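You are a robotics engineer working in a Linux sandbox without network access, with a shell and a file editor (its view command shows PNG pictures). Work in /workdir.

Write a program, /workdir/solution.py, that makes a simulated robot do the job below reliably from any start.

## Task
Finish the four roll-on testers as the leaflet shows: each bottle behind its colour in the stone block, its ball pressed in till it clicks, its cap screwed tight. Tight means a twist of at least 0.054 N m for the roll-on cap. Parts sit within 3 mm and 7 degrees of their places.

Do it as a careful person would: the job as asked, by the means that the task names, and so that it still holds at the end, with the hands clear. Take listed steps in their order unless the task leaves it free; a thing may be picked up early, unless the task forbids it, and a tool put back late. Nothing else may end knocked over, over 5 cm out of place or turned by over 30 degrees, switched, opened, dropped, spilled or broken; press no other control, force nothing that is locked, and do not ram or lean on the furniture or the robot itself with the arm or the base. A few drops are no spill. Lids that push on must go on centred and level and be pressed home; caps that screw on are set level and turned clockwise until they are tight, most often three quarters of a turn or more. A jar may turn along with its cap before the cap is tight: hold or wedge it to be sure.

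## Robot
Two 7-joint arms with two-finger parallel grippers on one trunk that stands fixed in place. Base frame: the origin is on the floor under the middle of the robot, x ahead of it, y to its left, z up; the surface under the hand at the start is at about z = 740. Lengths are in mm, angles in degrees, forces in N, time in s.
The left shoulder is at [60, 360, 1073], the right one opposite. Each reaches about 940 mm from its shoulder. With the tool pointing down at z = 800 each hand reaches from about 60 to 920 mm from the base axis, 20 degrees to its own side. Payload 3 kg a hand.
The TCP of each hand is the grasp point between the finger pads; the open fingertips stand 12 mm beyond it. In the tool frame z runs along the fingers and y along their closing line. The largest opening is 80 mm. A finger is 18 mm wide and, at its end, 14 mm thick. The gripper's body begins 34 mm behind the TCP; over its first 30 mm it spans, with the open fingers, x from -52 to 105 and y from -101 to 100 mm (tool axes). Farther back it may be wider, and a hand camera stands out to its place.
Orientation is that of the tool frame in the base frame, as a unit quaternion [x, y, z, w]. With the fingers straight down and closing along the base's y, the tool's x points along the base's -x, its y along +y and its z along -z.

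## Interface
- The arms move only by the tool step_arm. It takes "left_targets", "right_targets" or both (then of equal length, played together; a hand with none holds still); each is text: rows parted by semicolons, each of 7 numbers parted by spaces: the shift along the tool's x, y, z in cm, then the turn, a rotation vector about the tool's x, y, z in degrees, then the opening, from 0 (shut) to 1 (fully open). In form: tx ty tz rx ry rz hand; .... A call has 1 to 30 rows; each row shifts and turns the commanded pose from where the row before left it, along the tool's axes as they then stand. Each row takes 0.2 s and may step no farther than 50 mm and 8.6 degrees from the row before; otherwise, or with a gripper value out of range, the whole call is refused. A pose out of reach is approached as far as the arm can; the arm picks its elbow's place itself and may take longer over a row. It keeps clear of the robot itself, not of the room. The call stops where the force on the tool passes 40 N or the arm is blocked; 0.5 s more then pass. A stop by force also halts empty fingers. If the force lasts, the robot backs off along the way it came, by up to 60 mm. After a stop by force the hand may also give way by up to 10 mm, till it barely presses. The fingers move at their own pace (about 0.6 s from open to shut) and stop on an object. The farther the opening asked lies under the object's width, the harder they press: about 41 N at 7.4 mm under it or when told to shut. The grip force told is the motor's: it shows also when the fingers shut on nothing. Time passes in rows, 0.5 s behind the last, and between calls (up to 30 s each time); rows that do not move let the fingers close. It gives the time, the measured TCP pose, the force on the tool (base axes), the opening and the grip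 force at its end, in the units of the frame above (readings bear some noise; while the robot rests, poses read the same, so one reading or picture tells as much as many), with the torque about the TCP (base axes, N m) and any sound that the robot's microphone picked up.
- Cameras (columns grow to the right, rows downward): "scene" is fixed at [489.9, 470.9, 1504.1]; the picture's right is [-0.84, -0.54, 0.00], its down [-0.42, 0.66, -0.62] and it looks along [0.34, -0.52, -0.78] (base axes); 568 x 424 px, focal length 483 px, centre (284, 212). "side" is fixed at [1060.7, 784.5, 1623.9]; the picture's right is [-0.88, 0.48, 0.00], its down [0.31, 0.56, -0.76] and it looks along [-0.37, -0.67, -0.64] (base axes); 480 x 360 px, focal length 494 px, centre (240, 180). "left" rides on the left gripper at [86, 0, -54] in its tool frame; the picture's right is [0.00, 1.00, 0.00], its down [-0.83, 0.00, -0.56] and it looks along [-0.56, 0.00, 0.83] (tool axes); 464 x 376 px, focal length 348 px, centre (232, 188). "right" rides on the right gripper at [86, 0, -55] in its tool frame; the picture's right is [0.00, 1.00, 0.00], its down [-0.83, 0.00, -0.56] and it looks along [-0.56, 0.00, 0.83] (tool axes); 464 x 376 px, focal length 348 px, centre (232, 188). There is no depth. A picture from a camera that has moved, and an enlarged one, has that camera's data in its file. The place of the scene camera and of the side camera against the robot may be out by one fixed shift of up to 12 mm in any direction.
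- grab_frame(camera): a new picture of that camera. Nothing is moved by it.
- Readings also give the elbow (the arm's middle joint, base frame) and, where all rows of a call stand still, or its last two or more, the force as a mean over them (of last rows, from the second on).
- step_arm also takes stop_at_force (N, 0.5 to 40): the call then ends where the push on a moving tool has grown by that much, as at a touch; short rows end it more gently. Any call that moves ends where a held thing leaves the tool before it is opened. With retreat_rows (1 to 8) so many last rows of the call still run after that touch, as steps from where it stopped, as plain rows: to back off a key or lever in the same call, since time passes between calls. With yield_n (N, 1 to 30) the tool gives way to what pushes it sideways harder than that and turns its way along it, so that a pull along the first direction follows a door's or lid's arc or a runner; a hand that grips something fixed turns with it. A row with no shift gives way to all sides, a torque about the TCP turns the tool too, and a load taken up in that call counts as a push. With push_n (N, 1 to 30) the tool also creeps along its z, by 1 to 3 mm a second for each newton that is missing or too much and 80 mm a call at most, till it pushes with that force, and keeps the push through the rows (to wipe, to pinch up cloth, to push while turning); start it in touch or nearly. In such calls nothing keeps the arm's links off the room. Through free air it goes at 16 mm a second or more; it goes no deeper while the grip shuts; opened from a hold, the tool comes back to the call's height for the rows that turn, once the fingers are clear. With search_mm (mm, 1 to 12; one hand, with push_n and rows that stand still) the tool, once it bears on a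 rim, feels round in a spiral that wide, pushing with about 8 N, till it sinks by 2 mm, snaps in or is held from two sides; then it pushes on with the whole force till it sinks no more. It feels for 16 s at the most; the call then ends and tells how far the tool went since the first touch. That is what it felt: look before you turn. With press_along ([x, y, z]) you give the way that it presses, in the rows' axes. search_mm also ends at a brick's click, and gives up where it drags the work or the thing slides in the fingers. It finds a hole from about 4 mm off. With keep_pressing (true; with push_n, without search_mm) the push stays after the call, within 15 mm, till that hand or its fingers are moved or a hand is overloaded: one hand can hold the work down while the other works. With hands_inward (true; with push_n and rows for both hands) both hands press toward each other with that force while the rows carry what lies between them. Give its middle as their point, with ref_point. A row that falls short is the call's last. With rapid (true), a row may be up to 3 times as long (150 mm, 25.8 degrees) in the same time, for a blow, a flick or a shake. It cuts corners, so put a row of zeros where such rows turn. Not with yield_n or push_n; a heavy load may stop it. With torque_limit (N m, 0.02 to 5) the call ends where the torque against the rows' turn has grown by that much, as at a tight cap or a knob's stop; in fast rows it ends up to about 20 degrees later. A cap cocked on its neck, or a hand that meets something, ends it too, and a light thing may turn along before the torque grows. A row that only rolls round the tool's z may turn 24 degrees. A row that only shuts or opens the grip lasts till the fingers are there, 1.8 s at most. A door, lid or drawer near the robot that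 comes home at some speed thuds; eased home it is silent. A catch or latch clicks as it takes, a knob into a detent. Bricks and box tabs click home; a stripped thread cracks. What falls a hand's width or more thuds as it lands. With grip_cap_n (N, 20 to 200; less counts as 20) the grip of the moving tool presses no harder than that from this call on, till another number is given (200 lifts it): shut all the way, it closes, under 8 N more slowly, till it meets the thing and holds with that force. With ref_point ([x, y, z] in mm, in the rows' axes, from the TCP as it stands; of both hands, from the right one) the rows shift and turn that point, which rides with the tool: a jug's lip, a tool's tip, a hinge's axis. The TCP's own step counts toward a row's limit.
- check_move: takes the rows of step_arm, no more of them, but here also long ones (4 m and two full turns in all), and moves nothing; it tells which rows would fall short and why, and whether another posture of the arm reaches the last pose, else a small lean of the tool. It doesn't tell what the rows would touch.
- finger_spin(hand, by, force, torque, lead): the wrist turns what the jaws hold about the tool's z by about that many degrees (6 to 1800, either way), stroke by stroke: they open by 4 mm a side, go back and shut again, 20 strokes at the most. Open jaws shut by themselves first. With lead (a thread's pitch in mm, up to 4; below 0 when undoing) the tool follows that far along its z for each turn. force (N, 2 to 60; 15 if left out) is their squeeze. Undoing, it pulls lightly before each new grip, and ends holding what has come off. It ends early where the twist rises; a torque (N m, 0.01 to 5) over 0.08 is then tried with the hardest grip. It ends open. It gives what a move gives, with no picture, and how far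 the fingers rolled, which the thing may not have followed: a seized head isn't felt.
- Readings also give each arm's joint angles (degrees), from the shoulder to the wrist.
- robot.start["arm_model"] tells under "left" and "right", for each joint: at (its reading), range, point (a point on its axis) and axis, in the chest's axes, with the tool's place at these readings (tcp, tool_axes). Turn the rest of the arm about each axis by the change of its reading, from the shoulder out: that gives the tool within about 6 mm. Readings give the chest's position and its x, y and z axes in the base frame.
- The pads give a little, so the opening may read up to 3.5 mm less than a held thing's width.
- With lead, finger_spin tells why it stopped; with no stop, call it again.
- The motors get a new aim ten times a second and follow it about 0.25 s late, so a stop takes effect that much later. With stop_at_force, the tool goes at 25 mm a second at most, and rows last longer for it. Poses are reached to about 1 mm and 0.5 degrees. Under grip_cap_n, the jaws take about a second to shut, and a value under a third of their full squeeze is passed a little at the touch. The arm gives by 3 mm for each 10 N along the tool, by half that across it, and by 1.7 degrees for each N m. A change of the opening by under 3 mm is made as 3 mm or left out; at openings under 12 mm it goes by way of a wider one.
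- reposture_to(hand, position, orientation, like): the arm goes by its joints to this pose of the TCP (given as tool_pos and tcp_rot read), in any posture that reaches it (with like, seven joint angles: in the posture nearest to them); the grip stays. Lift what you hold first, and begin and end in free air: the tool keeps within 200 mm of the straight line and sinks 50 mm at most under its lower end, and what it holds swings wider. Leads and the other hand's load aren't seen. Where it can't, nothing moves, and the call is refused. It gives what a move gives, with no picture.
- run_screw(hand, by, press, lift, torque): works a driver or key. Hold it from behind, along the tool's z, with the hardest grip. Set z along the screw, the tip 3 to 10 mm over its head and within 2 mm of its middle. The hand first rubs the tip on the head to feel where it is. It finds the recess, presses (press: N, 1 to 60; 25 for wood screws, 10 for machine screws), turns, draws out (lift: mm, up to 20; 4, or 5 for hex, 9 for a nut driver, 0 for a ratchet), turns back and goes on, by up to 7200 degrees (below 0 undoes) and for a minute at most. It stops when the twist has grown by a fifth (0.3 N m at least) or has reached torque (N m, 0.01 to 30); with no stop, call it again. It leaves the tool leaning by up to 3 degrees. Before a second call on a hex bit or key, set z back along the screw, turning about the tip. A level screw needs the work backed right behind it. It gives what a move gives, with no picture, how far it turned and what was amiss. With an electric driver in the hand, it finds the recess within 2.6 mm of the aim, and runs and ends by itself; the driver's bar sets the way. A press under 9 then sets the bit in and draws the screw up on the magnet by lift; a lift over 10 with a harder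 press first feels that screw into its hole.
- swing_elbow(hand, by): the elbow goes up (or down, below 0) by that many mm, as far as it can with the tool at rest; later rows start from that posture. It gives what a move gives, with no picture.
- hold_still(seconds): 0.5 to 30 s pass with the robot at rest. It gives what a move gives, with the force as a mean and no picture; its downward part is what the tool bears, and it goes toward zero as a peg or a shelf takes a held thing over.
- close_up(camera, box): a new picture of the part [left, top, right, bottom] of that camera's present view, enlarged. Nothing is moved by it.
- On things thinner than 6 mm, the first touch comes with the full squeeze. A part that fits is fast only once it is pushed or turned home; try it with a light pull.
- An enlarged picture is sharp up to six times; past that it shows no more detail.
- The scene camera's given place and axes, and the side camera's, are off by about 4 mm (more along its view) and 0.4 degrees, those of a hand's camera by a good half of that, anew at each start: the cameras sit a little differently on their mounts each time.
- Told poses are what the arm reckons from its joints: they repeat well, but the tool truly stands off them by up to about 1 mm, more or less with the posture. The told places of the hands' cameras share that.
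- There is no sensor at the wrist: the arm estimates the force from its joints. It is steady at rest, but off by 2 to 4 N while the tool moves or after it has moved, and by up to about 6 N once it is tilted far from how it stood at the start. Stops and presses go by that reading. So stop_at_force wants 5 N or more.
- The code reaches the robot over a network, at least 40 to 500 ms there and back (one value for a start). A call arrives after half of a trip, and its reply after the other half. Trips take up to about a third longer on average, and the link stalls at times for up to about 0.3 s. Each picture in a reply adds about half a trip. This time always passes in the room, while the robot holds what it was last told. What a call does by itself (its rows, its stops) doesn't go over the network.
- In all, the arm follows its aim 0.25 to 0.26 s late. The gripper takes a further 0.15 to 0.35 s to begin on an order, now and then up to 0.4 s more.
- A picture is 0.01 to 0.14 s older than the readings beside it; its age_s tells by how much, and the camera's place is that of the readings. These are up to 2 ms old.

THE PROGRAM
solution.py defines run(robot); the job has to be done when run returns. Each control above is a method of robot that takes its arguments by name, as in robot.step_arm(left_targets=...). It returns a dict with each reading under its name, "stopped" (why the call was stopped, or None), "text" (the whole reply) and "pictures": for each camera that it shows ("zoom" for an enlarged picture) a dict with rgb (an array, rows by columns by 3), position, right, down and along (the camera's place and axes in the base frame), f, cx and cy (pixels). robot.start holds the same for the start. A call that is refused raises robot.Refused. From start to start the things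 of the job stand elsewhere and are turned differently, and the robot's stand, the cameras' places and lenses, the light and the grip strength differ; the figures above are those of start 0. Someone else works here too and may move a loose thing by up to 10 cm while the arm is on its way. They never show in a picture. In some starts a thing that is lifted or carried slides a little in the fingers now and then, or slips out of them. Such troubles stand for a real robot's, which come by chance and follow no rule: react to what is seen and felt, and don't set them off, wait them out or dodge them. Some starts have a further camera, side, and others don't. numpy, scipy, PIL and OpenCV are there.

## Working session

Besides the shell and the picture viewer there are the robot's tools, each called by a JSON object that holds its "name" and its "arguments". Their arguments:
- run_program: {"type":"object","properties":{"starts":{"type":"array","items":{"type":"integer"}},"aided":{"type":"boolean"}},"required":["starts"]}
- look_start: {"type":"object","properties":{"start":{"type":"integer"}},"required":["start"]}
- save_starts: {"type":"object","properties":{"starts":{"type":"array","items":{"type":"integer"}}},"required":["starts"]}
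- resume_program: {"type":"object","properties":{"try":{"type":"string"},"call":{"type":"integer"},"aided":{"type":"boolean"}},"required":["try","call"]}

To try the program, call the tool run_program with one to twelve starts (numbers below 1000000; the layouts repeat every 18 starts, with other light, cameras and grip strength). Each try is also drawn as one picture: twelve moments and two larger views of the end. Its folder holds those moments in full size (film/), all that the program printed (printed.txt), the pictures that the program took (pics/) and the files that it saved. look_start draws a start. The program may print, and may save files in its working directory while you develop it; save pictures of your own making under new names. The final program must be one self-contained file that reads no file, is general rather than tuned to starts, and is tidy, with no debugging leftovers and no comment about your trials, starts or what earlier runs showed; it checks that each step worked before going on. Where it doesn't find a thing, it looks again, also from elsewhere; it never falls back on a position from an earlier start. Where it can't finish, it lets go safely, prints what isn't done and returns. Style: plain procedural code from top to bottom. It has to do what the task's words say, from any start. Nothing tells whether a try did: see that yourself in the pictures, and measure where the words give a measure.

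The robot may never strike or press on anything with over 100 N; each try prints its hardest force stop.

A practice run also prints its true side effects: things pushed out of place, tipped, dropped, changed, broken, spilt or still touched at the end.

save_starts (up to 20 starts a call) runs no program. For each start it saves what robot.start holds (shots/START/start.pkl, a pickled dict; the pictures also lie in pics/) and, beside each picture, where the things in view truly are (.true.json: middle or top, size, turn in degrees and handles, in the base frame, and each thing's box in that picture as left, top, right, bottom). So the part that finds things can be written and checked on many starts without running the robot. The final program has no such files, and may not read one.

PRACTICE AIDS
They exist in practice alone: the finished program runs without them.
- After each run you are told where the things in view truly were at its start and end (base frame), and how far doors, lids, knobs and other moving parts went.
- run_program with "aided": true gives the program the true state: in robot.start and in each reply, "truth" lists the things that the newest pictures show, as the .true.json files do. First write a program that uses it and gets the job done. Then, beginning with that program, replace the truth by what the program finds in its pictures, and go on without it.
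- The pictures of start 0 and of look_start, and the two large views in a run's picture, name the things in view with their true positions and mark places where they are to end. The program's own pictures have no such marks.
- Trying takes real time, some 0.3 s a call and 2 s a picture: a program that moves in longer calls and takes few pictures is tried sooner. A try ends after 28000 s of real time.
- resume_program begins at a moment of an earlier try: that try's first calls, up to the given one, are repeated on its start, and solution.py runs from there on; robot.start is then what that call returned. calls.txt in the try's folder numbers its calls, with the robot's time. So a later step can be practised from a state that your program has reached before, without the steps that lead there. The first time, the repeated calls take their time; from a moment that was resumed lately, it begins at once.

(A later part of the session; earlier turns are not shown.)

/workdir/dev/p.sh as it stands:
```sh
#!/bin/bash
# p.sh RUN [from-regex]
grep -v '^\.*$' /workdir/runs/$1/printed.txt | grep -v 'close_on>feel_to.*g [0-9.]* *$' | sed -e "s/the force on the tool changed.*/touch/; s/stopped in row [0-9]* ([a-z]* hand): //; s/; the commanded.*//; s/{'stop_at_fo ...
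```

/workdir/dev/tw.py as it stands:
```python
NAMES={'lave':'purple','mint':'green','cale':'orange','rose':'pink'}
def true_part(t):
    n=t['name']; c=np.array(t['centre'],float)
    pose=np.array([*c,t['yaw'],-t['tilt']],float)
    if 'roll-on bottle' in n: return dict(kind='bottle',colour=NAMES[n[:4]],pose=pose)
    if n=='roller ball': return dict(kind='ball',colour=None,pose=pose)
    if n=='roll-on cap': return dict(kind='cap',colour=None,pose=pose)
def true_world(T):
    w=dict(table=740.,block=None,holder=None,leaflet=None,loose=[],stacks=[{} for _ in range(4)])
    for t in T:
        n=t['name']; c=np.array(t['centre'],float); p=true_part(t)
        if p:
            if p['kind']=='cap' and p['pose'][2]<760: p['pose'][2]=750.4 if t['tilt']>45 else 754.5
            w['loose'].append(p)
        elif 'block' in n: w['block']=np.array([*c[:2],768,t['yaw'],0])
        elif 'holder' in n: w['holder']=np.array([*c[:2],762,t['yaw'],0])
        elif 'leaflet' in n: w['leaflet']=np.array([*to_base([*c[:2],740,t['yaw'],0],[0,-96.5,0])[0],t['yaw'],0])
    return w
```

{"name": "run_program", "arguments": {"starts": [2,7,10,11,15], "aided": true}}

```text
start 2: the program ran to its end; ended at 1035 s after 610 calls; force stops 0; side effects: none; picture: runs/035_start2/film.png
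truly, at the start (base frame, mm): stone tester block middle [659.0, -34.0, 754.0], turned 10.0 degrees; lavender roll-on bottle middle [692.0, 174.0, 775.0], turned -111.0 degrees; mint roll-on bottle middle [691.0, 81.0, 775.0], turned -100.0 degrees; calendula roll-on bottle middle [549.0, 161.0, 775.0], turned -78.0 degrees; rose roll-on bottle middle [685.0, 238.0, 775.0], turned -58.0 degrees; roller ball middle [736.0, -173.0, 765.0], turned -91.0 degrees; roll-on cap middle [606.0, -113.0, 754.0], turned -86.0 degrees; roller ball middle [735.0, -218.0, 765.0], turned -91.0 degrees; roll-on cap middle [558.0, -170.0, 754.0], turned -69.0 degrees; roller ball middle [734.0, -263.0, 765.0], turned -91.0 degrees; roll-on cap middle [481.0, -152.0, 750.0], turned 99.0 degrees; roller ball middle [733.0, -308.0, 765.0], turned -91.0 degrees; roll-on cap middle [677.0, -185.0, 754.0], turned -117.0 degrees; roller ball holder middle [735.0, -241.0, 751.0], turned -91.0 degrees; ginger pill bottle middle [712.0, 511.0, 775.0], turned -79.0 degrees; juniper spray bottle middle [778.0, 511.0, 786.0], turned -101.0 degrees
truly, at the end (base frame, mm): stone tester block middle [657.0, -34.0, 754.0], turned 9.0 degrees; lavender roll-on bottle middle [587.0, -36.0, 785.0], turned 136.0 degrees; mint roll-on bottle middle [632.0, -28.0, 785.0], turned 152.0 degrees; calendula roll-on bottle middle [677.0, -20.0, 785.0], turned 171.0 degrees; rose roll-on bottle middle [723.0, -13.0, 785.0], turned -172.0 degrees; roller ball middle [587.0, -36.0, 823.0], turned 128.0 degrees; roll-on cap middle [587.0, -36.0, 824.0], turned 87.0 degrees; roller ball middle [632.0, -28.0, 823.0], turned 147.0 degrees; roll-on cap middle [632.0, -28.0, 824.0], turned -164.0 degrees;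 roller ball middle [677.0, -20.0, 823.0], turned 145.0 degrees; roll-on cap middle [723.0, -13.0, 824.0], turned 160.0 degrees; roller ball middle [723.0, -13.0, 823.0], turned 141.0 degrees; roll-on cap middle [677.0, -20.0, 824.0], turned 176.0 degrees
--------------------------------------------------------------------------------------------------------------------------------------------------------------------------------------------------------------------------------------------------------------------------------------------------------------------------------------------------------------------------------------------------------------------------------------------------------------------------------------------------------------------------------------------------------------------------------------------------------------------------------------------------------------------------------------------------------------------------------------------------------------------------------------------------------------------------------------------------------------------------------------------------------------------------------------------------------------------------------------------------------------------------------------------------------------------------------------------------------------------------------------------------------------------------------------------------------------------------------------------------------------------------------------------------------------------------------------------------------------------------------------------------------------------------------------------------------------------------------------------------------------------------------------------------------------------------------------------------------------------------------------------------------------------------------------------------------------------------------------------------------------------------------------------------------------------------------------------------------------------------------------------------------------------------------------------------------------------------------------------------------------------------------------------------------------------------------------------------------------------------------------------------------------------------------------------------------------------------------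-------------------------------------------------------------------------------------------------------------------------------------------------------------------------------------------------------------------------------------------------------------------------------------------------------------------------------
#610 All four testers are finished.

start 7: the program ran to its end; ended at 1092 s after 619 calls; force stops 0; side effects: none; picture: runs/035_start7/film.png
truly, at the start (base frame, mm): stone tester block middle [599.0, 65.0, 754.0], turned -20.0 degrees; lavender roll-on bottle middle [483.0, 232.0, 775.0], turned -142.0 degrees; mint roll-on bottle middle [620.0, 238.0, 775.0], turned -95.0 degrees; calendula roll-on bottle middle [680.0, 223.0, 775.0], turned -52.0 degrees; rose roll-on bottle middle [702.0, 334.0, 775.0], turned 87.0 degrees; roller ball middle [678.0, -163.0, 765.0], turned -91.0 degrees; roll-on cap middle [636.0, -110.0, 750.0], turned 95.0 degrees; roller ball middle [677.0, -208.0, 765.0], turned -91.0 degrees; roll-on cap middle [688.0, -45.0, 754.0], turned -77.0 degrees; roller ball middle [677.0, -253.0, 765.0], turned -91.0 degrees; roll-on cap middle [503.0, -53.0, 754.0], turned -80.0 degrees; roller ball middle [676.0, -298.0, 765.0], turned -91.0 degrees; roll-on cap middle [458.0, -186.0, 754.0], turned -87.0 degrees; roller ball holder middle [677.0, -230.0, 751.0], turned -91.0 degrees; roll-on tester leaflet middle [852.0, 46.0, 873.0], turned -94.0 degrees
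truly, at the end (base frame, mm): stone tester block middle [598.0, 65.0, 754.0], turned -20.0 degrees; lavender roll-on bottle middle [536.0, 98.0, 785.0], turned 83.0 degrees; mint roll-on bottle middle [579.0, 82.0, 785.0], turned 118.0 degrees; calendula roll-on bottle middle [622.0, 66.0, 785.0], turned 66.0 degrees; rose roll-on bottle middle [665.0, 51.0, 785.0], turned -159.0 degrees; roll-on cap middle [665.0, 51.0, 824.0], turned 38.0 degrees; roll-on cap middle [579.0, 82.0, 824.0], turned -151.0 degrees; roller ball middle [622.0, 66.0, 823.0], turned -18.0 degrees; roll-on cap middle [536.0, 98.0, 824.0], turned 147.0 degrees; roller ball middle [665.0, 51.0, 823.0], turned 24.0 degrees; roll-on cap middle [622.0, 66.0, 824.0], turned 29.0 degrees; sage spray bottle middle [530.0, 561.0, 786.0], turned -90.0 degrees; nettle dropper bottle middle [596.0, 561.0, 791.0], turned -112.0 degrees; cayenne pill bottle middle [530.0, 627.0, 775.0], turned -101.0 degrees; roller ball holder middle [677.0, -230.0, 751.0], turned -90.0 degrees; ginger pill bottle middle [662.0, 561.0, 775.0], turned -79.0 degrees
------------------------------------------------------------------------------------------------------------------------------------------------------------------------------------------------------------------------------------------------------------------------------------------------------------------------------------------------------------------------------------------------------------------------------------------------------------------------------------------------------------------------------------------------------------------------------------------------------------------------------------------------------------------------------------------------------------------------------------------------------------------------------------------------------------------------------------------------------------------------------------------------------------------------------------------------------------------------------------------------------------------------------------------------------------------------------------------------------------------------------------------------------------------------------------------------------------------------------------------------------------------------------------------------------------------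---------------------------------------------------------------------------------------------------------------------------------------------------------------------------------------------------------------------------------------------------------------------------------------------------------------------------------------------------------------------------------------------------------------------------------------------------------------------------------------------------------------------------------------------------------------------------------------------------------------------------------------------------------------------------------------------------------------------------------------------------------------------------------------------------------------------------------------------------------------------------------------------------------------------------------------------------------------------------------------------------------------------------------------------------------------------------------------------------------------------------------------------------------------------------------------------------------------------------------------------
#619 All four testers are finished.

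start 10: the program ran to its end; ended at 825 s after 510 calls; force stops 0; side effects: roll rose cap is still touched; picture: runs/035_start10/film.png
truly, at the start (base frame, mm): stone tester block middle [538.0, 113.0, 754.0], turned -154.0 degrees; lavender roll-on bottle middle [669.0, 324.0, 775.0], turned -128.0 degrees; mint roll-on bottle middle [708.0, 134.0, 775.0], turned -112.0 degrees; calendula roll-on bottle middle [677.0, 94.0, 775.0], turned -85.0 degrees; rose roll-on bottle middle [566.0, 271.0, 775.0], turned -30.0 degrees; roller ball middle [699.0, -66.0, 765.0], turned -68.0 degrees; roll-on cap middle [603.0, 11.0, 754.0], turned -77.0 degrees; roller ball middle [716.0, -107.0, 765.0], turned -68.0 degrees; roll-on cap middle [626.0, -123.0, 754.0], turned -101.0 degrees; roller ball middle [733.0, -149.0, 765.0], turned -68.0 degrees; roll-on cap middle [462.0, -118.0, 754.0], turned -112.0 degrees; roller ball middle [750.0, -191.0, 765.0], turned -68.0 degrees; roll-on cap middle [642.0, -200.0, 750.0], turned -67.0 degrees; roller ball holder middle [724.0, -128.0, 751.0], turned -68.0 degrees; nettle dropper bottle middle [596.0, 561.0, 791.0], turned -112.0 degrees; ginger pill bottle middle [662.0, 561.0, 775.0], turned -79.0 degrees
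truly, at the end (base frame, mm): stone tester block middle [538.0, 113.0, 754.0], turned -154.0 degrees; lavender roll-on bottle middle [604.0, 134.0, 785.0], turned 102.0 degrees; mint roll-on bottle middle [562.0, 114.0, 785.0], turned 113.0 degrees; calendula roll-on bottle middle [521.0, 94.0, 785.0], turned 150.0 degrees; rose roll-on bottle middle [479.0, 73.0, 785.0], turned -17.0 degrees; roller ball middle [604.0, 134.0, 823.0], turned -167.0 degrees; roll-on cap middle [604.0, 134.0, 824.0], turned -177.0 degrees; roller ball middle [562.0, 114.0, 823.0], turned 143.0 degrees; roll-on cap middle [562.0, 114.0, 824.0], turned 140.0 degrees; roller ball middle [521.0, 94.0, 823.0], turned 138.0 degrees; roll-on cap middle [521.0, 94.0, 824.0], turned 108.0 degrees; roller ball middle [479.0, 73.0, 823.0], turned -54.0 degrees; roll-on cap middle [478.0, -34.0, 953.0], turned -163.0 degrees; roller ball holder middle [724.0, -128.0, 751.0], turned -67.0 degrees; sage spray bottle middle [530.0, 561.0, 786.0], turned -90.0 degrees; nettle dropper bottle middle [596.0, 561.0, 791.0], turned -112.0 degrees
---------------------------------------------------------------------------------------------------------------------------------------------------------------------------------------------------------------------------------------------------------------------------------------------------------------------------------------------------------------------------------------------------------------------------------------------------------------------------------------------------------------------------------------------------------------------------------------------------------------------------------------------------------------------------------------------------------------------------------------------------------------------------------------------------------------------------------------------------------------------------------------------------------------------------------------------------------------------------------------------------------------------------------------------------------------------------------------------------------------------------------------------------------------------------------------------------------------------------------------------------------------------------------------------------------------------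--------------------------------------------------------------------------------------------------------------------------------------------------------------------------------------------------------------------------------------------------------------------------------------------------------------------------------------------------------------------------------------------------------------------------------------------------------------------------------------------------------------------------------------------------------------------------------------------------------------------------------------------------
#502 pink tester, cap: the right arm was stopped: stopped in row 2 (right hand): the arm was blocked; the commanded
#504 pink tester, cap: the right arm was stopped: stopped in row 2 (right hand): the arm was blocked; the commanded
#506 pink tester, cap: the right arm was stopped: stopped in row 2 (right hand): the arm was blocked; the commanded
#508 pink tester, cap: the right arm was stopped: stopped in row 2 (right hand): the arm was blocked; the commanded
#510 while clearing the hands: the right arm was stopped: stopped in row 2 (right hand): the arm was blocked; the c
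#510 Not done: pink cap

start 11: the program ran to its end; ended at 1038 s after 623 calls; force stops 0; side effects: none; picture: runs/035_start11/film.png
truly, at the start (base frame, mm): stone tester block middle [566.0, 32.0, 754.0], turned 160.0 degrees; lavender roll-on bottle middle [543.0, 161.0, 775.0], turned 10.0 degrees; mint roll-on bottle middle [633.0, 232.0, 775.0], turned -70.0 degrees; calendula roll-on bottle middle [712.0, 214.0, 775.0], turned -65.0 degrees; rose roll-on bottle middle [588.0, 227.0, 775.0], turned -84.0 degrees; roller ball middle [680.0, -162.0, 765.0], turned -78.0 degrees; roll-on cap middle [515.0, -84.0, 754.0], turned -63.0 degrees; roller ball middle [689.0, -206.0, 765.0], turned -78.0 degrees; roll-on cap middle [615.0, -210.0, 754.0], turned -103.0 degrees; roller ball middle [698.0, -250.0, 765.0], turned -78.0 degrees; roll-on cap middle [579.0, -84.0, 754.0], turned -120.0 degrees; roller ball middle [707.0, -294.0, 765.0], turned -78.0 degrees; roll-on cap middle [575.0, -149.0, 754.0], turned -83.0 degrees; roller ball holder middle [694.0, -228.0, 751.0], turned -78.0 degrees; nettle dropper bottle middle [596.0, 561.0, 791.0], turned -112.0 degrees; sage spray bottle middle [530.0, 561.0, 786.0], turned -90.0 degrees
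truly, at the end (base frame, mm): stone tester block middle [567.0, 32.0, 754.0], turned 160.0 degrees; lavender roll-on bottle middle [627.0, -2.0, 785.0], turned -158.0 degrees; mint roll-on bottle middle [584.0, 14.0, 785.0], turned 52.0 degrees; calendula roll-on bottle middle [541.0, 30.0, 785.0], turned 61.0 degrees; rose roll-on bottle middle [498.0, 46.0, 785.0], turned 53.0 degrees; roll-on cap middle [584.0, 14.0, 824.0], turned 30.0 degrees; roll-on cap middle [498.0, 46.0, 824.0], turned 35.0 degrees; roll-on cap middle [628.0, -2.0, 824.0], turned 73.0 degrees; roll-on cap middle [541.0, 30.0, 824.0], turned 42.0 degrees; sage spray bottle middle [530.0, 561.0, 786.0], turned -90.0 degrees; nettle dropper bottle middle [596.0, 561.0, 791.0], turned -112.0 degrees; roller ball holder middle [694.0, -228.0, 751.0], turned -79.0 degrees; ginger pill bottle middle [662.0, 561.0, 775.0], turned -79.0 degrees
----------------------------------------------------------------------------------------------------------------------------------------------------------------------------------------------------------------------------------------------------------------------------------------------------------------------------------------------------------------------------------------------------------------------------------------------------------------------------------------------------------------------------------------------------------------------------------------------------------------------------------------------------------------------------------------------------------------------------------------------------------------------------------------------------------------------------------------------------------------------------------------------------------------------------------------------------------------------------------------------------------------------------------------------------------------------------------------------------------------------------------------------------------------------------------------------------------------------------------------------------------------------------------------------------------------------------------------------------------------------------------------------------------------------------------------------------------------------------------------------------------------------------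-----------------------------------------------------------------------------------------------------------------------------------------------------------------------------------------------------------------------------------------------------------------------------------------------------------------------------------------------------------------------------------------------------------------------------------------------------------------------------------------------------------------------------------------------------------------------------------------------------------------------------------------------------------------------------------------------------------------------------------------------------------------------------------------------------------------------------------------------------------------------------------------------------------------------------------------------------------------------------------------------------------------------------------
#623 All four testers are finished.

start 15: the program did not end by itself; ended at 834 s after 414 calls; force stops 0; side effects: roll rose ball is still touched; picture: runs/035_start15/film.png
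truly, at the start (base frame, mm): stone tester block middle [635.0, 52.0, 754.0], turned -17.0 degrees; lavender roll-on bottle middle [575.0, 294.0, 775.0], turned -137.0 degrees; mint roll-on bottle middle [560.0, 249.0, 775.0], turned -175.0 degrees; calendula roll-on bottle middle [467.0, 79.0, 775.0], turned -70.0 degrees; rose roll-on bottle middle [786.0, 308.0, 775.0], turned 41.0 degrees; roller ball middle [701.0, -87.0, 765.0], turned -78.0 degrees; roll-on cap middle [517.0, -85.0, 750.0], turned -18.0 degrees; roller ball middle [710.0, -131.0, 765.0], turned -78.0 degrees; roll-on cap middle [498.0, -153.0, 750.0], turned 160.0 degrees; roller ball middle [719.0, -175.0, 765.0], turned -78.0 degrees; roll-on cap middle [571.0, -124.0, 750.0], turned -88.0 degrees; roller ball middle [728.0, -219.0, 765.0], turned -78.0 degrees; roll-on cap middle [618.0, -208.0, 754.0], turned -72.0 degrees; roller ball holder middle [715.0, -153.0, 751.0], turned -78.0 degrees; sage spray bottle middle [530.0, 561.0, 786.0], turned -90.0 degrees
truly, at the end (base frame, mm): stone tester block middle [633.0, 51.0, 754.0], turned -15.0 degrees; lavender roll-on bottle middle [568.0, 79.0, 785.0], turned -166.0 degrees; mint roll-on bottle middle [613.0, 67.0, 785.0], turned -173.0 degrees; calendula roll-on bottle middle [658.0, 54.0, 785.0], turned -128.0 degrees; rose roll-on bottle middle [702.0, 42.0, 785.0], turned 40.0 degrees; roller ball middle [568.0, 79.0, 823.0], turned -137.0 degrees; roll-on cap middle [517.0, -85.0, 750.0], turned -18.0 degrees; roller ball middle [613.0, 67.0, 823.0], turned -136.0 degrees; roll-on cap middle [498.0, -153.0, 750.0], turned 160.0 degrees; roller ball middle [439.0, 242.0, 747.0], turned -76.0 degrees; roll-on cap middle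 [571.0, -124.0, 750.0], turned -88.0 degrees; roller ball middle [660.0, 61.0, 855.0], turned 11.0 degrees; roll-on cap middle [618.0, -208.0, 754.0], turned -72.0 degrees; roller ball holder middle [715.0, -153.0, 751.0], turned -78.0 degrees; roll-on tester leaflet middle [916.0, 6.0, 873.0], turned -81.0 degrees; sage spray bottle middle [530.0, 561.0, 786.0], turned -90.0 degrees
.   -8.7 740.4 -80.2   0. ] missing 0 [{'bottle': 0, 'ball': 0}, {'bottle': 0, 'ball': 0}, {'bottle': 0}, {'bottle': 0}] 
      ball[ 729 -219  765    0    0] cap[517 -85 751 163 -90] cap[ 571 -124  751   96  -90] cap[ 499 -153  751  154  -90] cap[ 618 -209  755    0    0] ball[437 242 747   3 -90]
#382 plan ball right cost 25 [ 729.4 -219.3  776.7   45.     0. ] [657.6  55.  835.2 135.    0. ] 
  #384 reposture right j3 -16 -> [-5.3, -35.0, 6.2, 149.0, 3.8, 65.9, -46.4] 
    locate ball [ 728.6 -218.6  765.4   -0.    -0. ] moved [-0.8  0.7  0.  -0. ] q 0.82 err [0.6 0.4 0.4] tilt 0
    held: true-believed in tool frame [-1.9 -0.1 -0.5] tilt 0 believed 0
    block True [633.1  51.4 768.6 -15.3  -0. ]
    locate orange in block [656.8  55.2 785.5   0.   -0. ] moved [-1.2  0.2 -0.   0. ] q 0.44 err [-1.2  1.2  0.5] tilt 180
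    release [656.8  55.2 835.2 135.    0. ]
  #396 760s bring>put_in>feel_to r {'stop_at_force': 6} [657.1, 55.8, 843.1] F [-1.0, -2.4, 1.7] g 13.3 stopped in row 4 (right hand): the force on the tool changed by as much as was asked; the commanded pose now l 
  #397 777s bring>put_in>press r {'push_n': 9, 'search_mm': 3} [659.1, 58.3, 843.0] F [-3.3, -0.5, 9.0] g 13.3  
    held: true-believed in tool frame [-2.3  0.1 -0.9] tilt 0 believed -0
    block True [632.9  51.6 768.6 -15.3  -0. ]
    locate orange in block [656.3  55.9 785.6   0.   -0. ] moved [-1.5  0.8  0.   0. ] q 0.46 err [-1.7  0.9  0.6] tilt 180
    release [656.3  55.9 835.4 135.    0. ]
  #404 787s bring>put_in>feel_to r {'stop_at_force': 6} [656.7, 54.9, 843.1] F [-1.3, -0.3, -0.1] g 13.3 stopped in row 3 (right hand): the force on the tool changed by as much as was asked; the commanded pose now l 
  #405 805s bring>put_in>press r {'push_n': 9, 'search_mm': 5} [658.7, 60.8, 843.4] F [-3.0, 0.9, 8.4] g 13.3  
    held: true-believed in tool frame [-1.3  0.4 -1. ] tilt 0 believed -0
    block True [633.3  51.6 768.5 -15.3  -0. ]
    locate orange in block [656.7  55.5 785.5  -0.   -0. ] moved [-1.4  0.3  0.  -0. ] q 0.43 err [-1.3  1.5  0.5] tilt 180
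    release [656.7  55.5 835.4 135.    0. ]
  #412 815s bring>put_in>feel_to r {'stop_at_force': 6} [657.0, 55.7, 843.0] F [-3.0, -1.4, 1.2] g 13.3 stopped in row 4 (right hand): the force on the tool changed by as much as was asked; the commanded pose now l 
  #413 832s bring>put_in>press r {'push_n': 9, 'search_mm': 7} [658.6, 61.8, 843.4] F [-2.0, -1.8, 7.9] g 13.3  
orange tester, ball: the ball does not go into its place
```

```bash
cd /workdir; dev/p.sh 035_start10 '^#4[6-9][0-9] plan' 260 | head -24; echo; dev/p.sh 035_start15 '.' 230 | awk '/plan pink/{exit} 1' | cut -c1-400 | tail -42; for s in 2 7 10 11 15; do grep -h 'elbow min' runs/035_start$s/printed.txt; done; ls runs/035_start15
```

```text
#481 plan cap right cost 34 [ 637.4 -194.6 757.4 115.6 -35. ] [474.8 67.3 830.1 45. 55. ] 
 #483 reposture right j3 -8 -> [40.6, 26.5, 5.5, 108.5, -14.3, 42.1, 70.6] 
 locate cap [ 640.7 -200.2 750.4 113.2 -90. ] moved [ 0.5 0.3 -0. -2.4] q 0.68 err [-1.3 -0.2 0.4] tilt 90
 upturned 0.74
 upturned 0.84
#488 plan cap right cost 34 [ 643.5 -206. 757.3 -66.9 -35. ] [474.8 67.3 830.1 45. 55. ] 
 locate cap [ 640.8 -200. 750.3 114.2 90. ] moved [-0.1 0.1 -0. 1.1] q 0.67 err [-1.2 0. 0.3] tilt 90
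 upturned -0.65
 #499 reposture right j3 -29 -> [8.9, 10.2, 22.4, 138.7, -90.8, 10.8, 100.7] 
 #500 817s aim>travel>move r [477.8, -42.3, 906.4] F [0.8, -2.1, 1.0] g 19.6 the arm was blocked (forearm on something outside)
pink tester, cap: the right arm was stopped: the arm was blocked (forearm on something outside)
 #502 819s travel>straighten>move r [477.6, -41.2, 929.1] F [-0.6, -1.4, 0.2] g 19.6 the arm was blocked
pink tester, cap: the right arm was stopped: the arm was blocked
 #504 820s travel>straighten>move r [476.5, -39.8, 937.8] F [-0.8, 0.0, 1.2] g 19.6 the arm was blocked
pink tester, cap: the right arm was stopped: the arm was blocked
 #506 822s travel>straighten>move r [475.7, -38.5, 945.4] F [-1.1, -0.7, -0.1] g 19.6 the arm was blocked
pink tester, cap: the right arm was stopped: the arm was blocked
 #508 824s travel>straighten>move r [474.1, -36.7, 957.7] F [-0.1, -0.5, 0.0] g 19.6 the arm was blocked
pink tester, cap: the right arm was stopped: the arm was blocked
 #510 825s travel>straighten>move r [473.5, -35.6, 961.7] F [0.8, -2.2, 0.7] g 19.6 the arm was blocked
while clearing the hands: the right arm was stopped: the arm was blocked
Not done: pink cap
elbow min y (-513.1, 510)
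calls 510

 #96 reposture left j3 22 -> [24.7, 20.8, 4.5, 121.3, -3.3, 37.5, 61.6] 
 locate green [559. 247.9 775.4 0. -0. ] moved [ 0.1 -0.5 0. 0. ] q 0.80 err [-1. -1.1 0.4] tilt 0
 held: true-believed in tool frame [0.4 0.1 0.6] tilt 0 believed 0
 block True [631.6 51.2 768.6 -15.3 0. ]
 release [612.1 67. 799.6 -45. 0. ]
 #106 182s put_in>feel_to l sf6 [612.5, 67.1, 798.6] F [2.0, 0.4, -0.3] g 19.1 touch
 #107 184s press l p12 [612.7, 66.9, 798.5] F [0.3, 1.7, 11.2] g 19.1 
 block True [631.7 51.2 768.8 -15.3 0. ]
 locate green in block [611.6 66.6 785.8 0. 0. ] moved [-0.5 -0.4 -0. 0. ] q 0.78 err [-1.4 -0.4 0.8] tilt 0
 sits_home bottle 1 True
#113 plan orange left cost 3 [466.6 78.9 789.4 -45. 0. ] [656.5 54.8 799.8 -45. 0. ] 
 locate orange [466.2 78.6 775.4 -0. -0. ] moved [-0.3 -0.3 0. -0. ] q 0.77 err [-0.8 -0.4 0.4] tilt 0
 #121 209s aim>travel>move l [535.2, 70.4, 891.6] F [0.9, -0.2, 0.5] g 0.0 the held thing left the tool
orange tester, bottle: the left arm was stopped: the held thing left the tool
 #134 reposture right j3 -8 -> [-5.2, -35.0, 5.9, 149.2, 4.1, 65.5, -47.2] 
 #139 reposture right j3 23 -> [18.8, 18.2, -0.1, 86.0, 7.1, 96.7, 18.3] 
#144 SURVEY table 740.4 block [632.7 51.5 768.4 -15.3 0. ] holder [ 712.9 -154.2 762.4 -78.1 0. ] leaflet [822.5 -8.8 740.4 -80.3 0. ] missing 0 [{'bottle': 0}, {'bottle': 0}, {}, {}] 
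 ball[701 -88 765 0 0] ball[ 710 -132 765 0 0] ball[ 720 -176 765 0 0] ball[ 729 -219 765 0 0] orange[519 114 750 215 -90] pink[784 309 775 0 0] cap[ 571 -124 751 94 -90] cap[517 -85 751 161 -90] cap[ 499 -153 751 156 -90] cap[ 61
#145 plan orange left cost 60 [ 510.6 108.4 757.5 -144.7 -50. ] [ 662.6 60.1 795.4 -135. 40. ] 
 #147 reposture left j3 -9 -> [-5.4, -34.7, 6.1, 148.6, 3.8, 66.1, -47.3] 
 #150 reposture left j3 24 -> [28.4, -10.5, 0.3, 143.6, -26.1, 60.0, -50.5] 
 locate orange [518.7 114.2 750.4 215.3 -90. ] moved [0. 0. 0. 0.] q 0.00 err [-50.3 35.2 -34.6] tilt 0
orange tester, bottle: the bottle is not where it was seen
 #159 reposture left j3 -5 -> [10.6, 18.2, 9.7, 86.2, 4.4, 96.3, 20.1] 
 #167 reposture right j3 -16 -> [-5.3, -34.8, 6.3, 148.7, 3.8, 66.2, -46.8] 
 #172 reposture right j3 23 -> [19.2, 18.1, -0.6, 86.0, 7.1, 96.7, 18.1] 
#177 SURVEY table 740.4 block [632.6 51.4 768.4 -15.4 0. ] holder [ 712.9 -154.5 762.4 -78.2 0. ] leaflet [822.1 -9.1 740.4 -80.2 0. ] missing 0 [{'bottle': 0}, {'bottle': 0}, {}, {}] 
 ball[701 -88 765 0 0] ball[ 711 -132 765 0 0] ball[ 720 -176 765 0 0] ball[ 729 -219 765 0 0] orange[433 92 750 208 -90] pink[784 308 775 0 0] cap[517 -85 751 161 -90] cap[ 571 -124 751 95 -90] cap[ 499 -153 751 155 -90] cap[ 618
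#178 plan orange left cost 45 [ 424.3 86.9 757.5 -152.4 -50. ] [ 662.4 60. 795.4 -135. 40. ] 
 #180 reposture left j3 -9 -> [-5.1, -34.6, 6.1, 148.3, 3.6, 66.6, -46.6] 
 #183 reposture left j3 25 -> [33.2, -16.9, 0.2, 149.9, -26.4, 60.9, -49.2] 
 locate orange [433.1 89.7 750.4 208. -90. ] moved [-0. -1.8 0. 0.4] q 0.43 err [-1.9 -0.3 0.4] tilt 90
 #194 reposture left j3 21 -> [19.0, 27.4, 3.5, 102.5, 16.4, 58.9, -126.6] 
 held: true-believed in tool frame [-0.3 0.3 -1.9] tilt 180 believed -0
 SLID [ 1.7 -0.5 -0.5] 5.930277950355231 err [-1. 0.1 1.1] tilt 180
 held: true-believed in tool frame [-1.7 0.9 -0.5] tilt 175 believed 0
 release [ 663.1 60. 796.8 -135. 34.1]
 #200 335s put_in>feel_to l sf6 [663.7, 60.1, 814.6] F [1.0, 0.3, 0.4] g 18.8 touch
 #201 341s put_in>press l {'push_n': 9, 'search_mm': 3} [661.4, 58.6, 797.7] F [0.7, 0.1, 1.2] g 18.8 it sank and bears again, or is held from two sides
 #202 343s press l p12 [661.8, 58.4, 797.6] F [-3.4, 2.1, 11.0] g 18.8 
 locate orange in block [659.1 56.9 785.4 0. 0. ] moved [ 1.7 2. -0. 0. ] q 0.41 err [2.1 2.9 0.4] tilt 176
 sits_home bottle 2 True
elbow min y (-402.0, 487)
elbow min y (-424.1, 25)
elbow min y (-513.1, 510)
elbow min y (-424.0, 25)
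calls.txt
film
film.png
pics
printed.txt
solution.py
```

View /workdir/runs/035_start15/film.png

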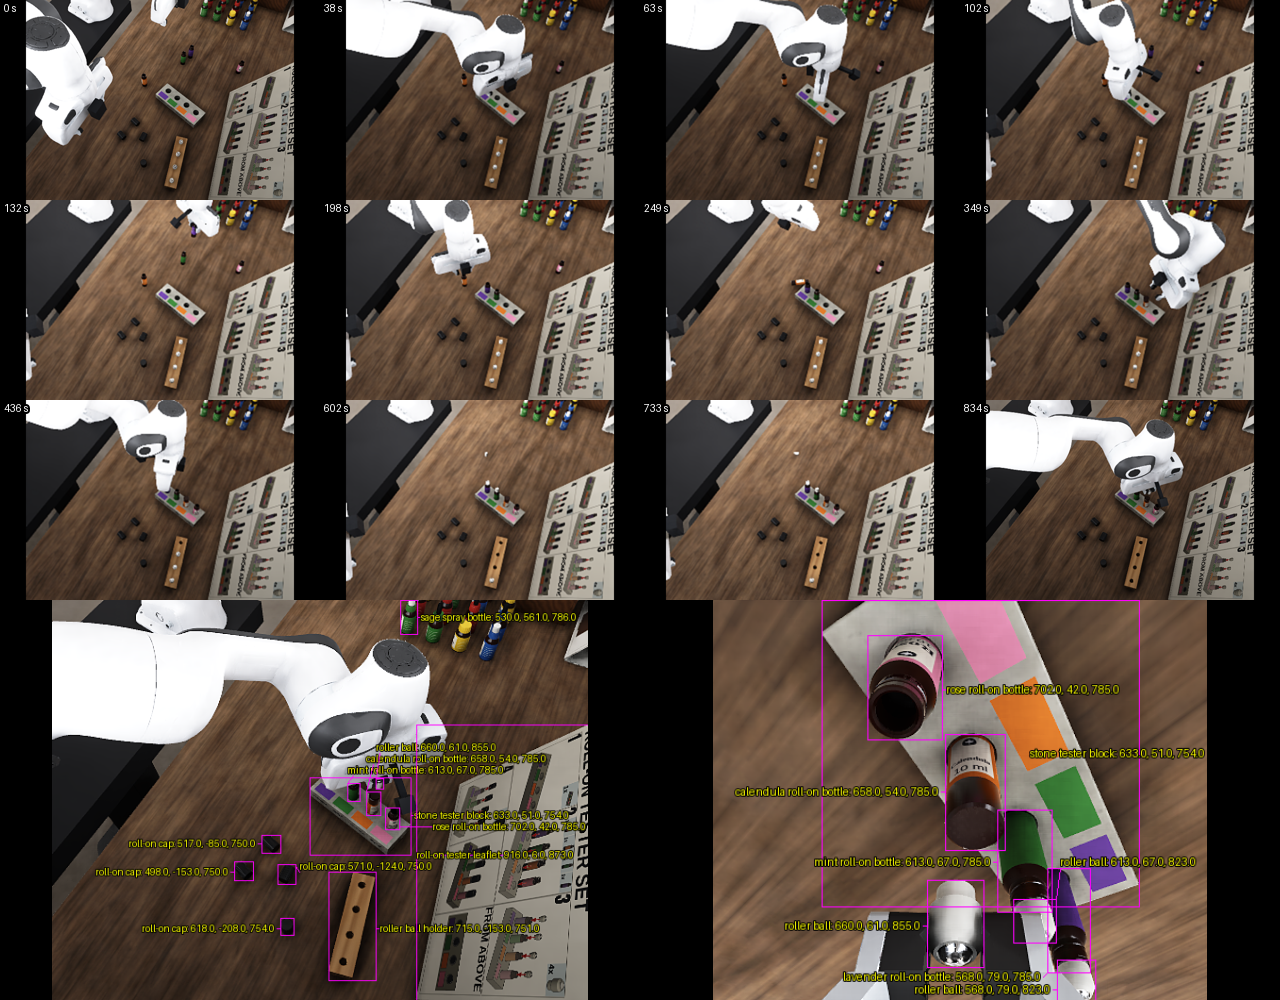

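```bash
cd /workdir && tail -3 runs/035_start15/calls.txt; tail -c 300 runs/035_start15/printed.txt; echo; dev/p.sh 035_start15 'plan pink' 250 | grep -v 'reposture\|block True' | head -90; free -g; nproc; ls runs/035_start15/pics | wc -l
```

```text
412 814.9 s step_arm
413 832.5 s step_arm
414 834.1 s step_arm
-1.4, 1.2] g 13.3 stopped in row 4 (right hand): the force on the tool changed by as much as was asked; the commanded pose now l 
  #413 832s bring>put_in>press r {'push_n': 9, 'search_mm': 7} [658.6, 61.8, 843.4] F [-2.0, -1.8, 7.9] g 13.3  
orange tester, ball: the ball does not go into its place

#208 plan pink left cost 3 [783.8 308.5 789.4 -45. 0. ] [701.7 42.8 799.4 -45. 0. ] 
 locate pink [784.8 307.9 775.4 -0. -0. ] moved [ 1. -0.6 0. -0. ] q 0.78 err [-1.2 -0.1 0.4] tilt 0
 held: true-believed in tool frame [ 1.1 -0.6 -0.7] tilt 0 believed 0
 release [700.9 42.3 799.4 -45. 0. ]
 #224 381s put_in>feel_to l sf6 [700.8, 42.8, 799.6] F [0.6, 1.5, 0.0] g 19.1 touch
 #225 383s press l p12 [701.0, 42.7, 799.5] F [-2.0, 4.4, 11.9] g 19.1 
 locate pink in block [701.1 41.2 785.4 0. 0. ] moved [ 0.1 -1.1 -0. 0. ] q 0.81 err [-0.9 -0.8 0.4] tilt 0
 sits_home bottle 3 True
#232 plan ball right cost 24 [701.1 -87.8 776.7 75. 0. ] [567.9 78.7 835.2 15. 0. ] 
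 locate ball [701.2 -86.7 765.4 -0. -0. ] moved [ 0.1 1.2 0. -0. ] q 0.85 err [0.2 0.3 0.4] tilt 0
 held: true-believed in tool frame [-0.8 -0.5 -1.2] tilt 0 believed 0
 locate purple in block [569.3 79.2 785.7 0. 0. ] moved [-0.1 -0.2 -0. 0. ] q 0.77 err [0.3 0.2 0.7] tilt 0
 release [569.3 79.2 835.2 15. 0. ]
 #246 423s put_in>feel_to r sf6 [569.7, 79.7, 836.6] F [-2.0, 0.8, -1.2] g 12.8 touch
 #247 425s press r p28 [573.7, 80.8, 835.0] F [-4.2, -3.3, 26.8] g 12.8 snap
 locate purple in block [568.9 79.2 785.6 0. 0. ] moved [-0.7 -0.2 -0. 0. ] q 0.79 err [0.9 0.2 0.6] tilt 0
 sits_home ball 0 True
#253 plan ball right cost 24 [ 711. -132.3 776.7 75. 0. ] [613.9 67.3 835.4 15. 0. ] 
 locate ball [ 710.2 -130.8 765.4 -0. -0. ] moved [-0.8 1.5 -0. -0. ] q 0.87 err [0.2 0.2 0.4] tilt 0
 held: true-believed in tool frame [-0.4 -0.2 0.8] tilt 0 believed -0
 locate green in block [613. 67.3 785.5 0. -0. ] moved [-0.8 -0. -0. 0. ] q 0.74 err [0. 0.3 0.5] tilt 0
 release [613. 67.3 835.4 15. 0. ]
 #264 456s put_in>feel_to r sf6 [614.1, 67.6, 835.5] F [-2.3, -2.1, 1.3] g 12.8 touch
 #265 458s press r p28 [617.2, 68.4, 832.8] F [-1.5, -4.1, 26.3] g 13.3 snap
 locate green in block [613.2 66.9 785.5 0. -0. ] moved [-0.8 -0.3 -0. 0. ] q 0.79 err [ 0.2 -0.1 0.5] tilt 0
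 sits_home ball 1 True
#271 plan ball right cost 24 [ 720.3 -175.9 776.7 75. 0. ] [658.4 55. 835.3 15. 0. ] 
 locate ball [ 719.1 -174.7 765.4 -0. 0. ] moved [-1.2 1.2 -0. -0. ] q 0.89 err [0.1 0.3 0.4] tilt 0
 held: true-believed in tool frame [-0.1 0.4 1.1] tilt 0 believed -0
 locate orange in block [658.4 55.1 785.4 0. -0. ] moved [ 0.3 -0.3 0. 0. ] q 0.56 err [1.4 1.1 0.4] tilt 176
 release [658.4 55.1 835.3 15. -0. ]
 #282 488s put_in>feel_to r sf6 [658.3, 55.4, 842.0] F [0.4, -1.7, 1.6] g 12.8 touch
 #283 506s put_in>press r {'push_n': 9, 'search_mm': 3} [659.4, 53.5, 842.0] F [-0.4, 2.5, 8.3] g 12.8 
 held: true-believed in tool frame [-0.3 0. 0.5] tilt 1 believed -0
 locate orange in block [657.8 54.5 785.5 -0. 0. ] moved [-0.5 -0.6 -0. -0. ] q 0.48 err [-0.2 0.5 0.5] tilt 180
 release [657.8 54.5 835.2 15. -0. ]
 #290 516s put_in>feel_to r sf6 [657.9, 55.1, 841.8] F [-1.5, 0.3, -1.8] g 12.8 touch
 #291 533s put_in>press r {'push_n': 9, 'search_mm': 5} [660.2, 60.1, 842.4] F [-4.8, -2.0, 9.1] g 12.8 
 held: true-believed in tool frame [-0.5 0.2 1. ] tilt 2 believed -0
 locate orange in block [657.9 54.4 785.4 0. 0. ] moved [-0.4 -0.7 -0. 0. ] q 0.49 err [-0.1 0.4 0.4] tilt 180
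 release [657.9 54.4 835.3 15. -0. ]
 #298 543s put_in>feel_to r sf6 [658.8, 54.5, 841.8] F [-0.9, -0.4, -0.1] g 12.8 touch
 #299 561s put_in>press r {'push_n': 9, 'search_mm': 7} [660.9, 61.3, 842.2] F [-3.7, -2.3, 8.5] g 12.8 
orange tester, ball: the ball does not go into its place
 held: true-believed in tool frame [ 0.1 -0.2 0.5] tilt 1 believed -0
 #305 570s lay_aside>set_down>feel_to r sf5 [479.5, 254.4, 761.5] F [-1.9, -0.5, 2.7] g 12.5 touch
#326 SURVEY table 740.4 block [633. 51.3 768.4 -15.4 0. ] holder [ 713. -153.9 762.4 -78.4 0. ] leaflet [821.9 -8.1 740.4 -80.3 0. ] missing 0 [{'bottle': 0, 'ball': 0}, {'bottle': 0, 'ball': 0}, {'bottle': 0}, {'bottle': 0}] 
 ball[ 730 -220 765 0 0] cap[ 571 -124 751 94 -90] cap[517 -85 751 162 -90] cap[ 499 -153 751 155 -90] cap[ 619 -209 755 0 0] ball[478 253 751 0 0]
#327 plan ball left cost 0 [477.7 253.5 762.7 -45. 0. ] [657.8 54.9 835.2 -45. 0. ] 
 locate ball [478.4 253. 751.4 -0. -0. ] moved [ 0.7 -0.4 0. -0. ] q 0.86 err [-0.6 -1. 0.4] tilt 0
 held: true-believed in tool frame [ 0.3 0.8 -0.3] tilt 1 believed 0
 locate orange in block [657.9 52.7 785.5 -0. -0. ] moved [ 1.2 -1.9 0. -0. ] q 0.43 err [-0.1 -1.3 0.5] tilt 180
 release [657.9 52.7 835.2 -45. 0. ]
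 #340 625s put_in>feel_to l sf6 [658.8, 53.0, 842.3] F [-0.7, 1.3, 1.8] g 13.0 touch
 #341 642s put_in>press l {'push_n': 9, 'search_mm': 3} [658.8, 50.8, 842.6] F [1.1, 2.3, 7.9] g 13.0 
 held: true-believed in tool frame [ 0. -0.5 0.1] tilt 0 believed 0
 locate orange in block [658.1 53.1 785.6 0. -0. ] moved [ 1.5 -1.7 0. 0. ] q 0.44 err [ 0.1 -0.9 0.6] tilt 180
 release [658.1 53.1 835.3 -45. 0. ]
 #347 651s put_in>feel_to l sf6 [658.3, 52.5, 842.4] F [0.4, 0.8, 1.5] g 12.8 touch
 #348 668s put_in>press l {'push_n': 9, 'search_mm': 5} [660.8, 56.4, 842.9] F [-0.6, -0.1, 9.3] g 12.8 
 held: true-believed in tool frame [-0.1 0.4 -0.1] tilt 0 believed 0
 locate orange in block [657.9 52.8 785.5 0. -0. ] moved [ 1.4 -1.9 0. 0. ] q 0.48 err [-0.1 -1.2 0.5] tilt 180
 release [657.9 52.8 835.4 -45. 0. ]
 #353 676s put_in>feel_to l sf6 [658.7, 53.5, 842.2] F [1.3, 0.6, 0.6] g 12.8 touch
 #354 693s put_in>press l {'push_n': 9, 'search_mm': 7} [660.5, 58.2, 843.0] F [0.6, -1.3, 8.3] g 12.8 
orange tester, ball: the ball does not go into its place
 #357 698s set_down>travel>move l [480.4, 279.2, 830.1] F [0.4, 0.0, 0.3] g 0.0 the held thing left the tool
orange tester, ball: the left arm was stopped: the held thing left the tool
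#381 SURVEY table 740.4 block [632.8 51.4 768.4 -15.3 0. ] holder [ 713.2 -153.9 762.4 -78.5 0. ] leaflet [822. -8.7 740.4 -80.2 0. ] missing 0 [{'bottle': 0, 'ball': 0}, {'bottle': 0, 'ball': 0}, {'bottle': 0}, {'bottle': 0}] 
 ball[ 729 -219 765 0 0] cap[517 -85 751 163 -90] cap[ 571 -124 751 96 -90] cap[ 499 -153 751 154 -90] cap[ 618 -209 755 0 0] ball[437 242 747 3 -90]
#382 plan ball right cost 25 [ 729.4 -219.3 776.7 45. 0. ] [657.6 55. 835.2 135. 0. ] 
 locate ball [ 728.6 -218.6 765.4 -0. -0. ] moved [-0.8 0.7 0. -0. ] q 0.82 err [0.6 0.4 0.4] tilt 0
 held: true-believed in tool frame [-1.9 -0.1 -0.5] tilt 0 believed 0
 locate orange in block [656.8 55.2 785.5 0. -0. ] moved [-1.2 0.2 -0. 0. ] q 0.44 err [-1.2 1.2 0.5] tilt 180
 release [656.8 55.2 835.2 135. 0. ]
 #396 760s put_in>feel_to r sf6 [657.1, 55.8, 843.1] F [-1.0, -2.4, 1.7] g 13.3 touch
 #397 777s put_in>press r {'push_n': 9, 'search_mm': 3} [659.1, 58.3, 843.0] F [-3.3, -0.5, 9.0] g 13.3 
 held: true-believed in tool frame [-2.3 0.1 -0.9] tilt 0 believed -0
 locate orange in block [656.3 55.9 785.6 0. -0. ] moved [-1.5 0.8 0. 0. ] q 0.46 err [-1.7 0.9 0.6] tilt 180
 release [656.3 55.9 835.4 135. 0. ]
 #404 787s put_in>feel_to r sf6 [656.7, 54.9, 843.1] F [-1.3, -0.3, -0.1] g 13.3 touch
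 #405 805s put_in>press r {'push_n': 9, 'search_mm': 5} [658.7, 60.8, 843.4] F [-3.0, 0.9, 8.4] g 13.3 
 held: true-believed in tool frame [-1.3 0.4 -1. ] tilt 0 believed -0
 locate orange in block [656.7 55.5 785.5 -0. -0. ] moved [-1.4 0.3 0. -0. ] q 0.43 err [-1.3 1.5 0.5] tilt 180
 release [656.7 55.5 835.4 135. 0. ]
 #412 815s put_in>feel_to r sf6 [657.0, 55.7, 843.0] F [-3.0, -1.4, 1.2] g 13.3 touch
 #413 832s put_in>press r {'push_n': 9, 'search_mm': 7} [658.6, 61.8, 843.4] F [-2.0, -1.8, 7.9] g 13.3 
orange tester, ball: the ball does not go into its place
               total        used        free      shared  buff/cache   available
Mem:               3           0           3           0           0           3
Swap:              0           0           0
2
158
```

```bash
cd /workdir && (dmesg 2>&1 | tail -5); cat /sys/fs/cgroup/memory.events /sys/fs/cgroup/memory.peak /sys/fs/cgroup/memory.max 2>&1; ls -l --time-style=full-iso runs/035_*/printed.txt runs/035_*/solution.py; ls -l --time-style=full-iso runs/035_start15/pics | tail -2; cat dev/lib.py; df -h /workdir | tail -1; du -sh runs
```

```text
bash: line 143: dmesg: command not found
cat: /sys/fs/cgroup/memory.events: No such file or directory
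cat: /sys/fs/cgroup/memory.peak: No such file or directory
cat: /sys/fs/cgroup/memory.max: No such file or directory
-rw-r--r-- 1 agent agent 20909 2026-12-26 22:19:30.105187956 +0000 runs/035_start10/printed.txt
-rw-r--r-- 1 agent agent 83862 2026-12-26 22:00:10.047178781 +0000 runs/035_start10/solution.py
-rw-r--r-- 1 agent agent 20617 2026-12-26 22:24:40.481201047 +0000 runs/035_start11/printed.txt
-rw-r--r-- 1 agent agent 83862 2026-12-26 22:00:31.319988706 +0000 runs/035_start11/solution.py
-rw-r--r-- 1 agent agent 18311 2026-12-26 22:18:34.890906526 +0000 runs/035_start15/printed.txt
-rw-r--r-- 1 agent agent 83862 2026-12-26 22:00:09.953081573 +0000 runs/035_start15/solution.py
-rw-r--r-- 1 agent agent 21380 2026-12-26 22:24:21.449200245 +0000 runs/035_start2/printed.txt
-rw-r--r-- 1 agent agent 83862 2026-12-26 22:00:09.609516828 +0000 runs/035_start2/solution.py
-rw-r--r-- 1 agent agent 20616 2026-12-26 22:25:51.997204064 +0000 runs/035_start7/printed.txt
-rw-r--r-- 1 agent agent 83862 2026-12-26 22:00:09.437565415 +0000 runs/035_start7/solution.py
-rw-r--r-- 1 agent agent    197 1970-01-01 00:00:00.000000000 +0000 458_right.json
-rw-r--r-- 1 agent agent 228183 1970-01-01 00:00:00.000000000 +0000 458_right.png
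import sys,glob,json,pickle,time
for _f in sorted(glob.glob('/workdir/src/*.py')): exec(compile(open(_f).read(),_f,'exec'))
exec(open('/workdir/dev/tw.py').read())
np.set_printoptions(precision=2,suppress=True,linewidth=200)
def truth(s):
    th={}
    for ss in (s%18,s%18+18):
      for f in glob.glob(f'/workdir/shots/{ss}/pics/*.true.json'):
        for t in json.load(open(f))['things']:
            if not any(t['name']==k[0] and np.linalg.norm(np.subtract(t['centre'],k[1]))<5 for k in th): th[(t['name'],tuple(t['centre']))]=t
    return list(th.values())
def fake_rig(s):
    class R: start=pickle.load(open(f'/workdir/shots/{s}/start.pkl','rb'))
    return make_rig(R)
def save(f,rgb): cv2.imwrite(f,np.ascontiguousarray(rgb[:,:,::-1]) if rgb.ndim==3 else rgb)
/dev/vda        252G  3.2G   79G   4% /
1.7G	runs
```

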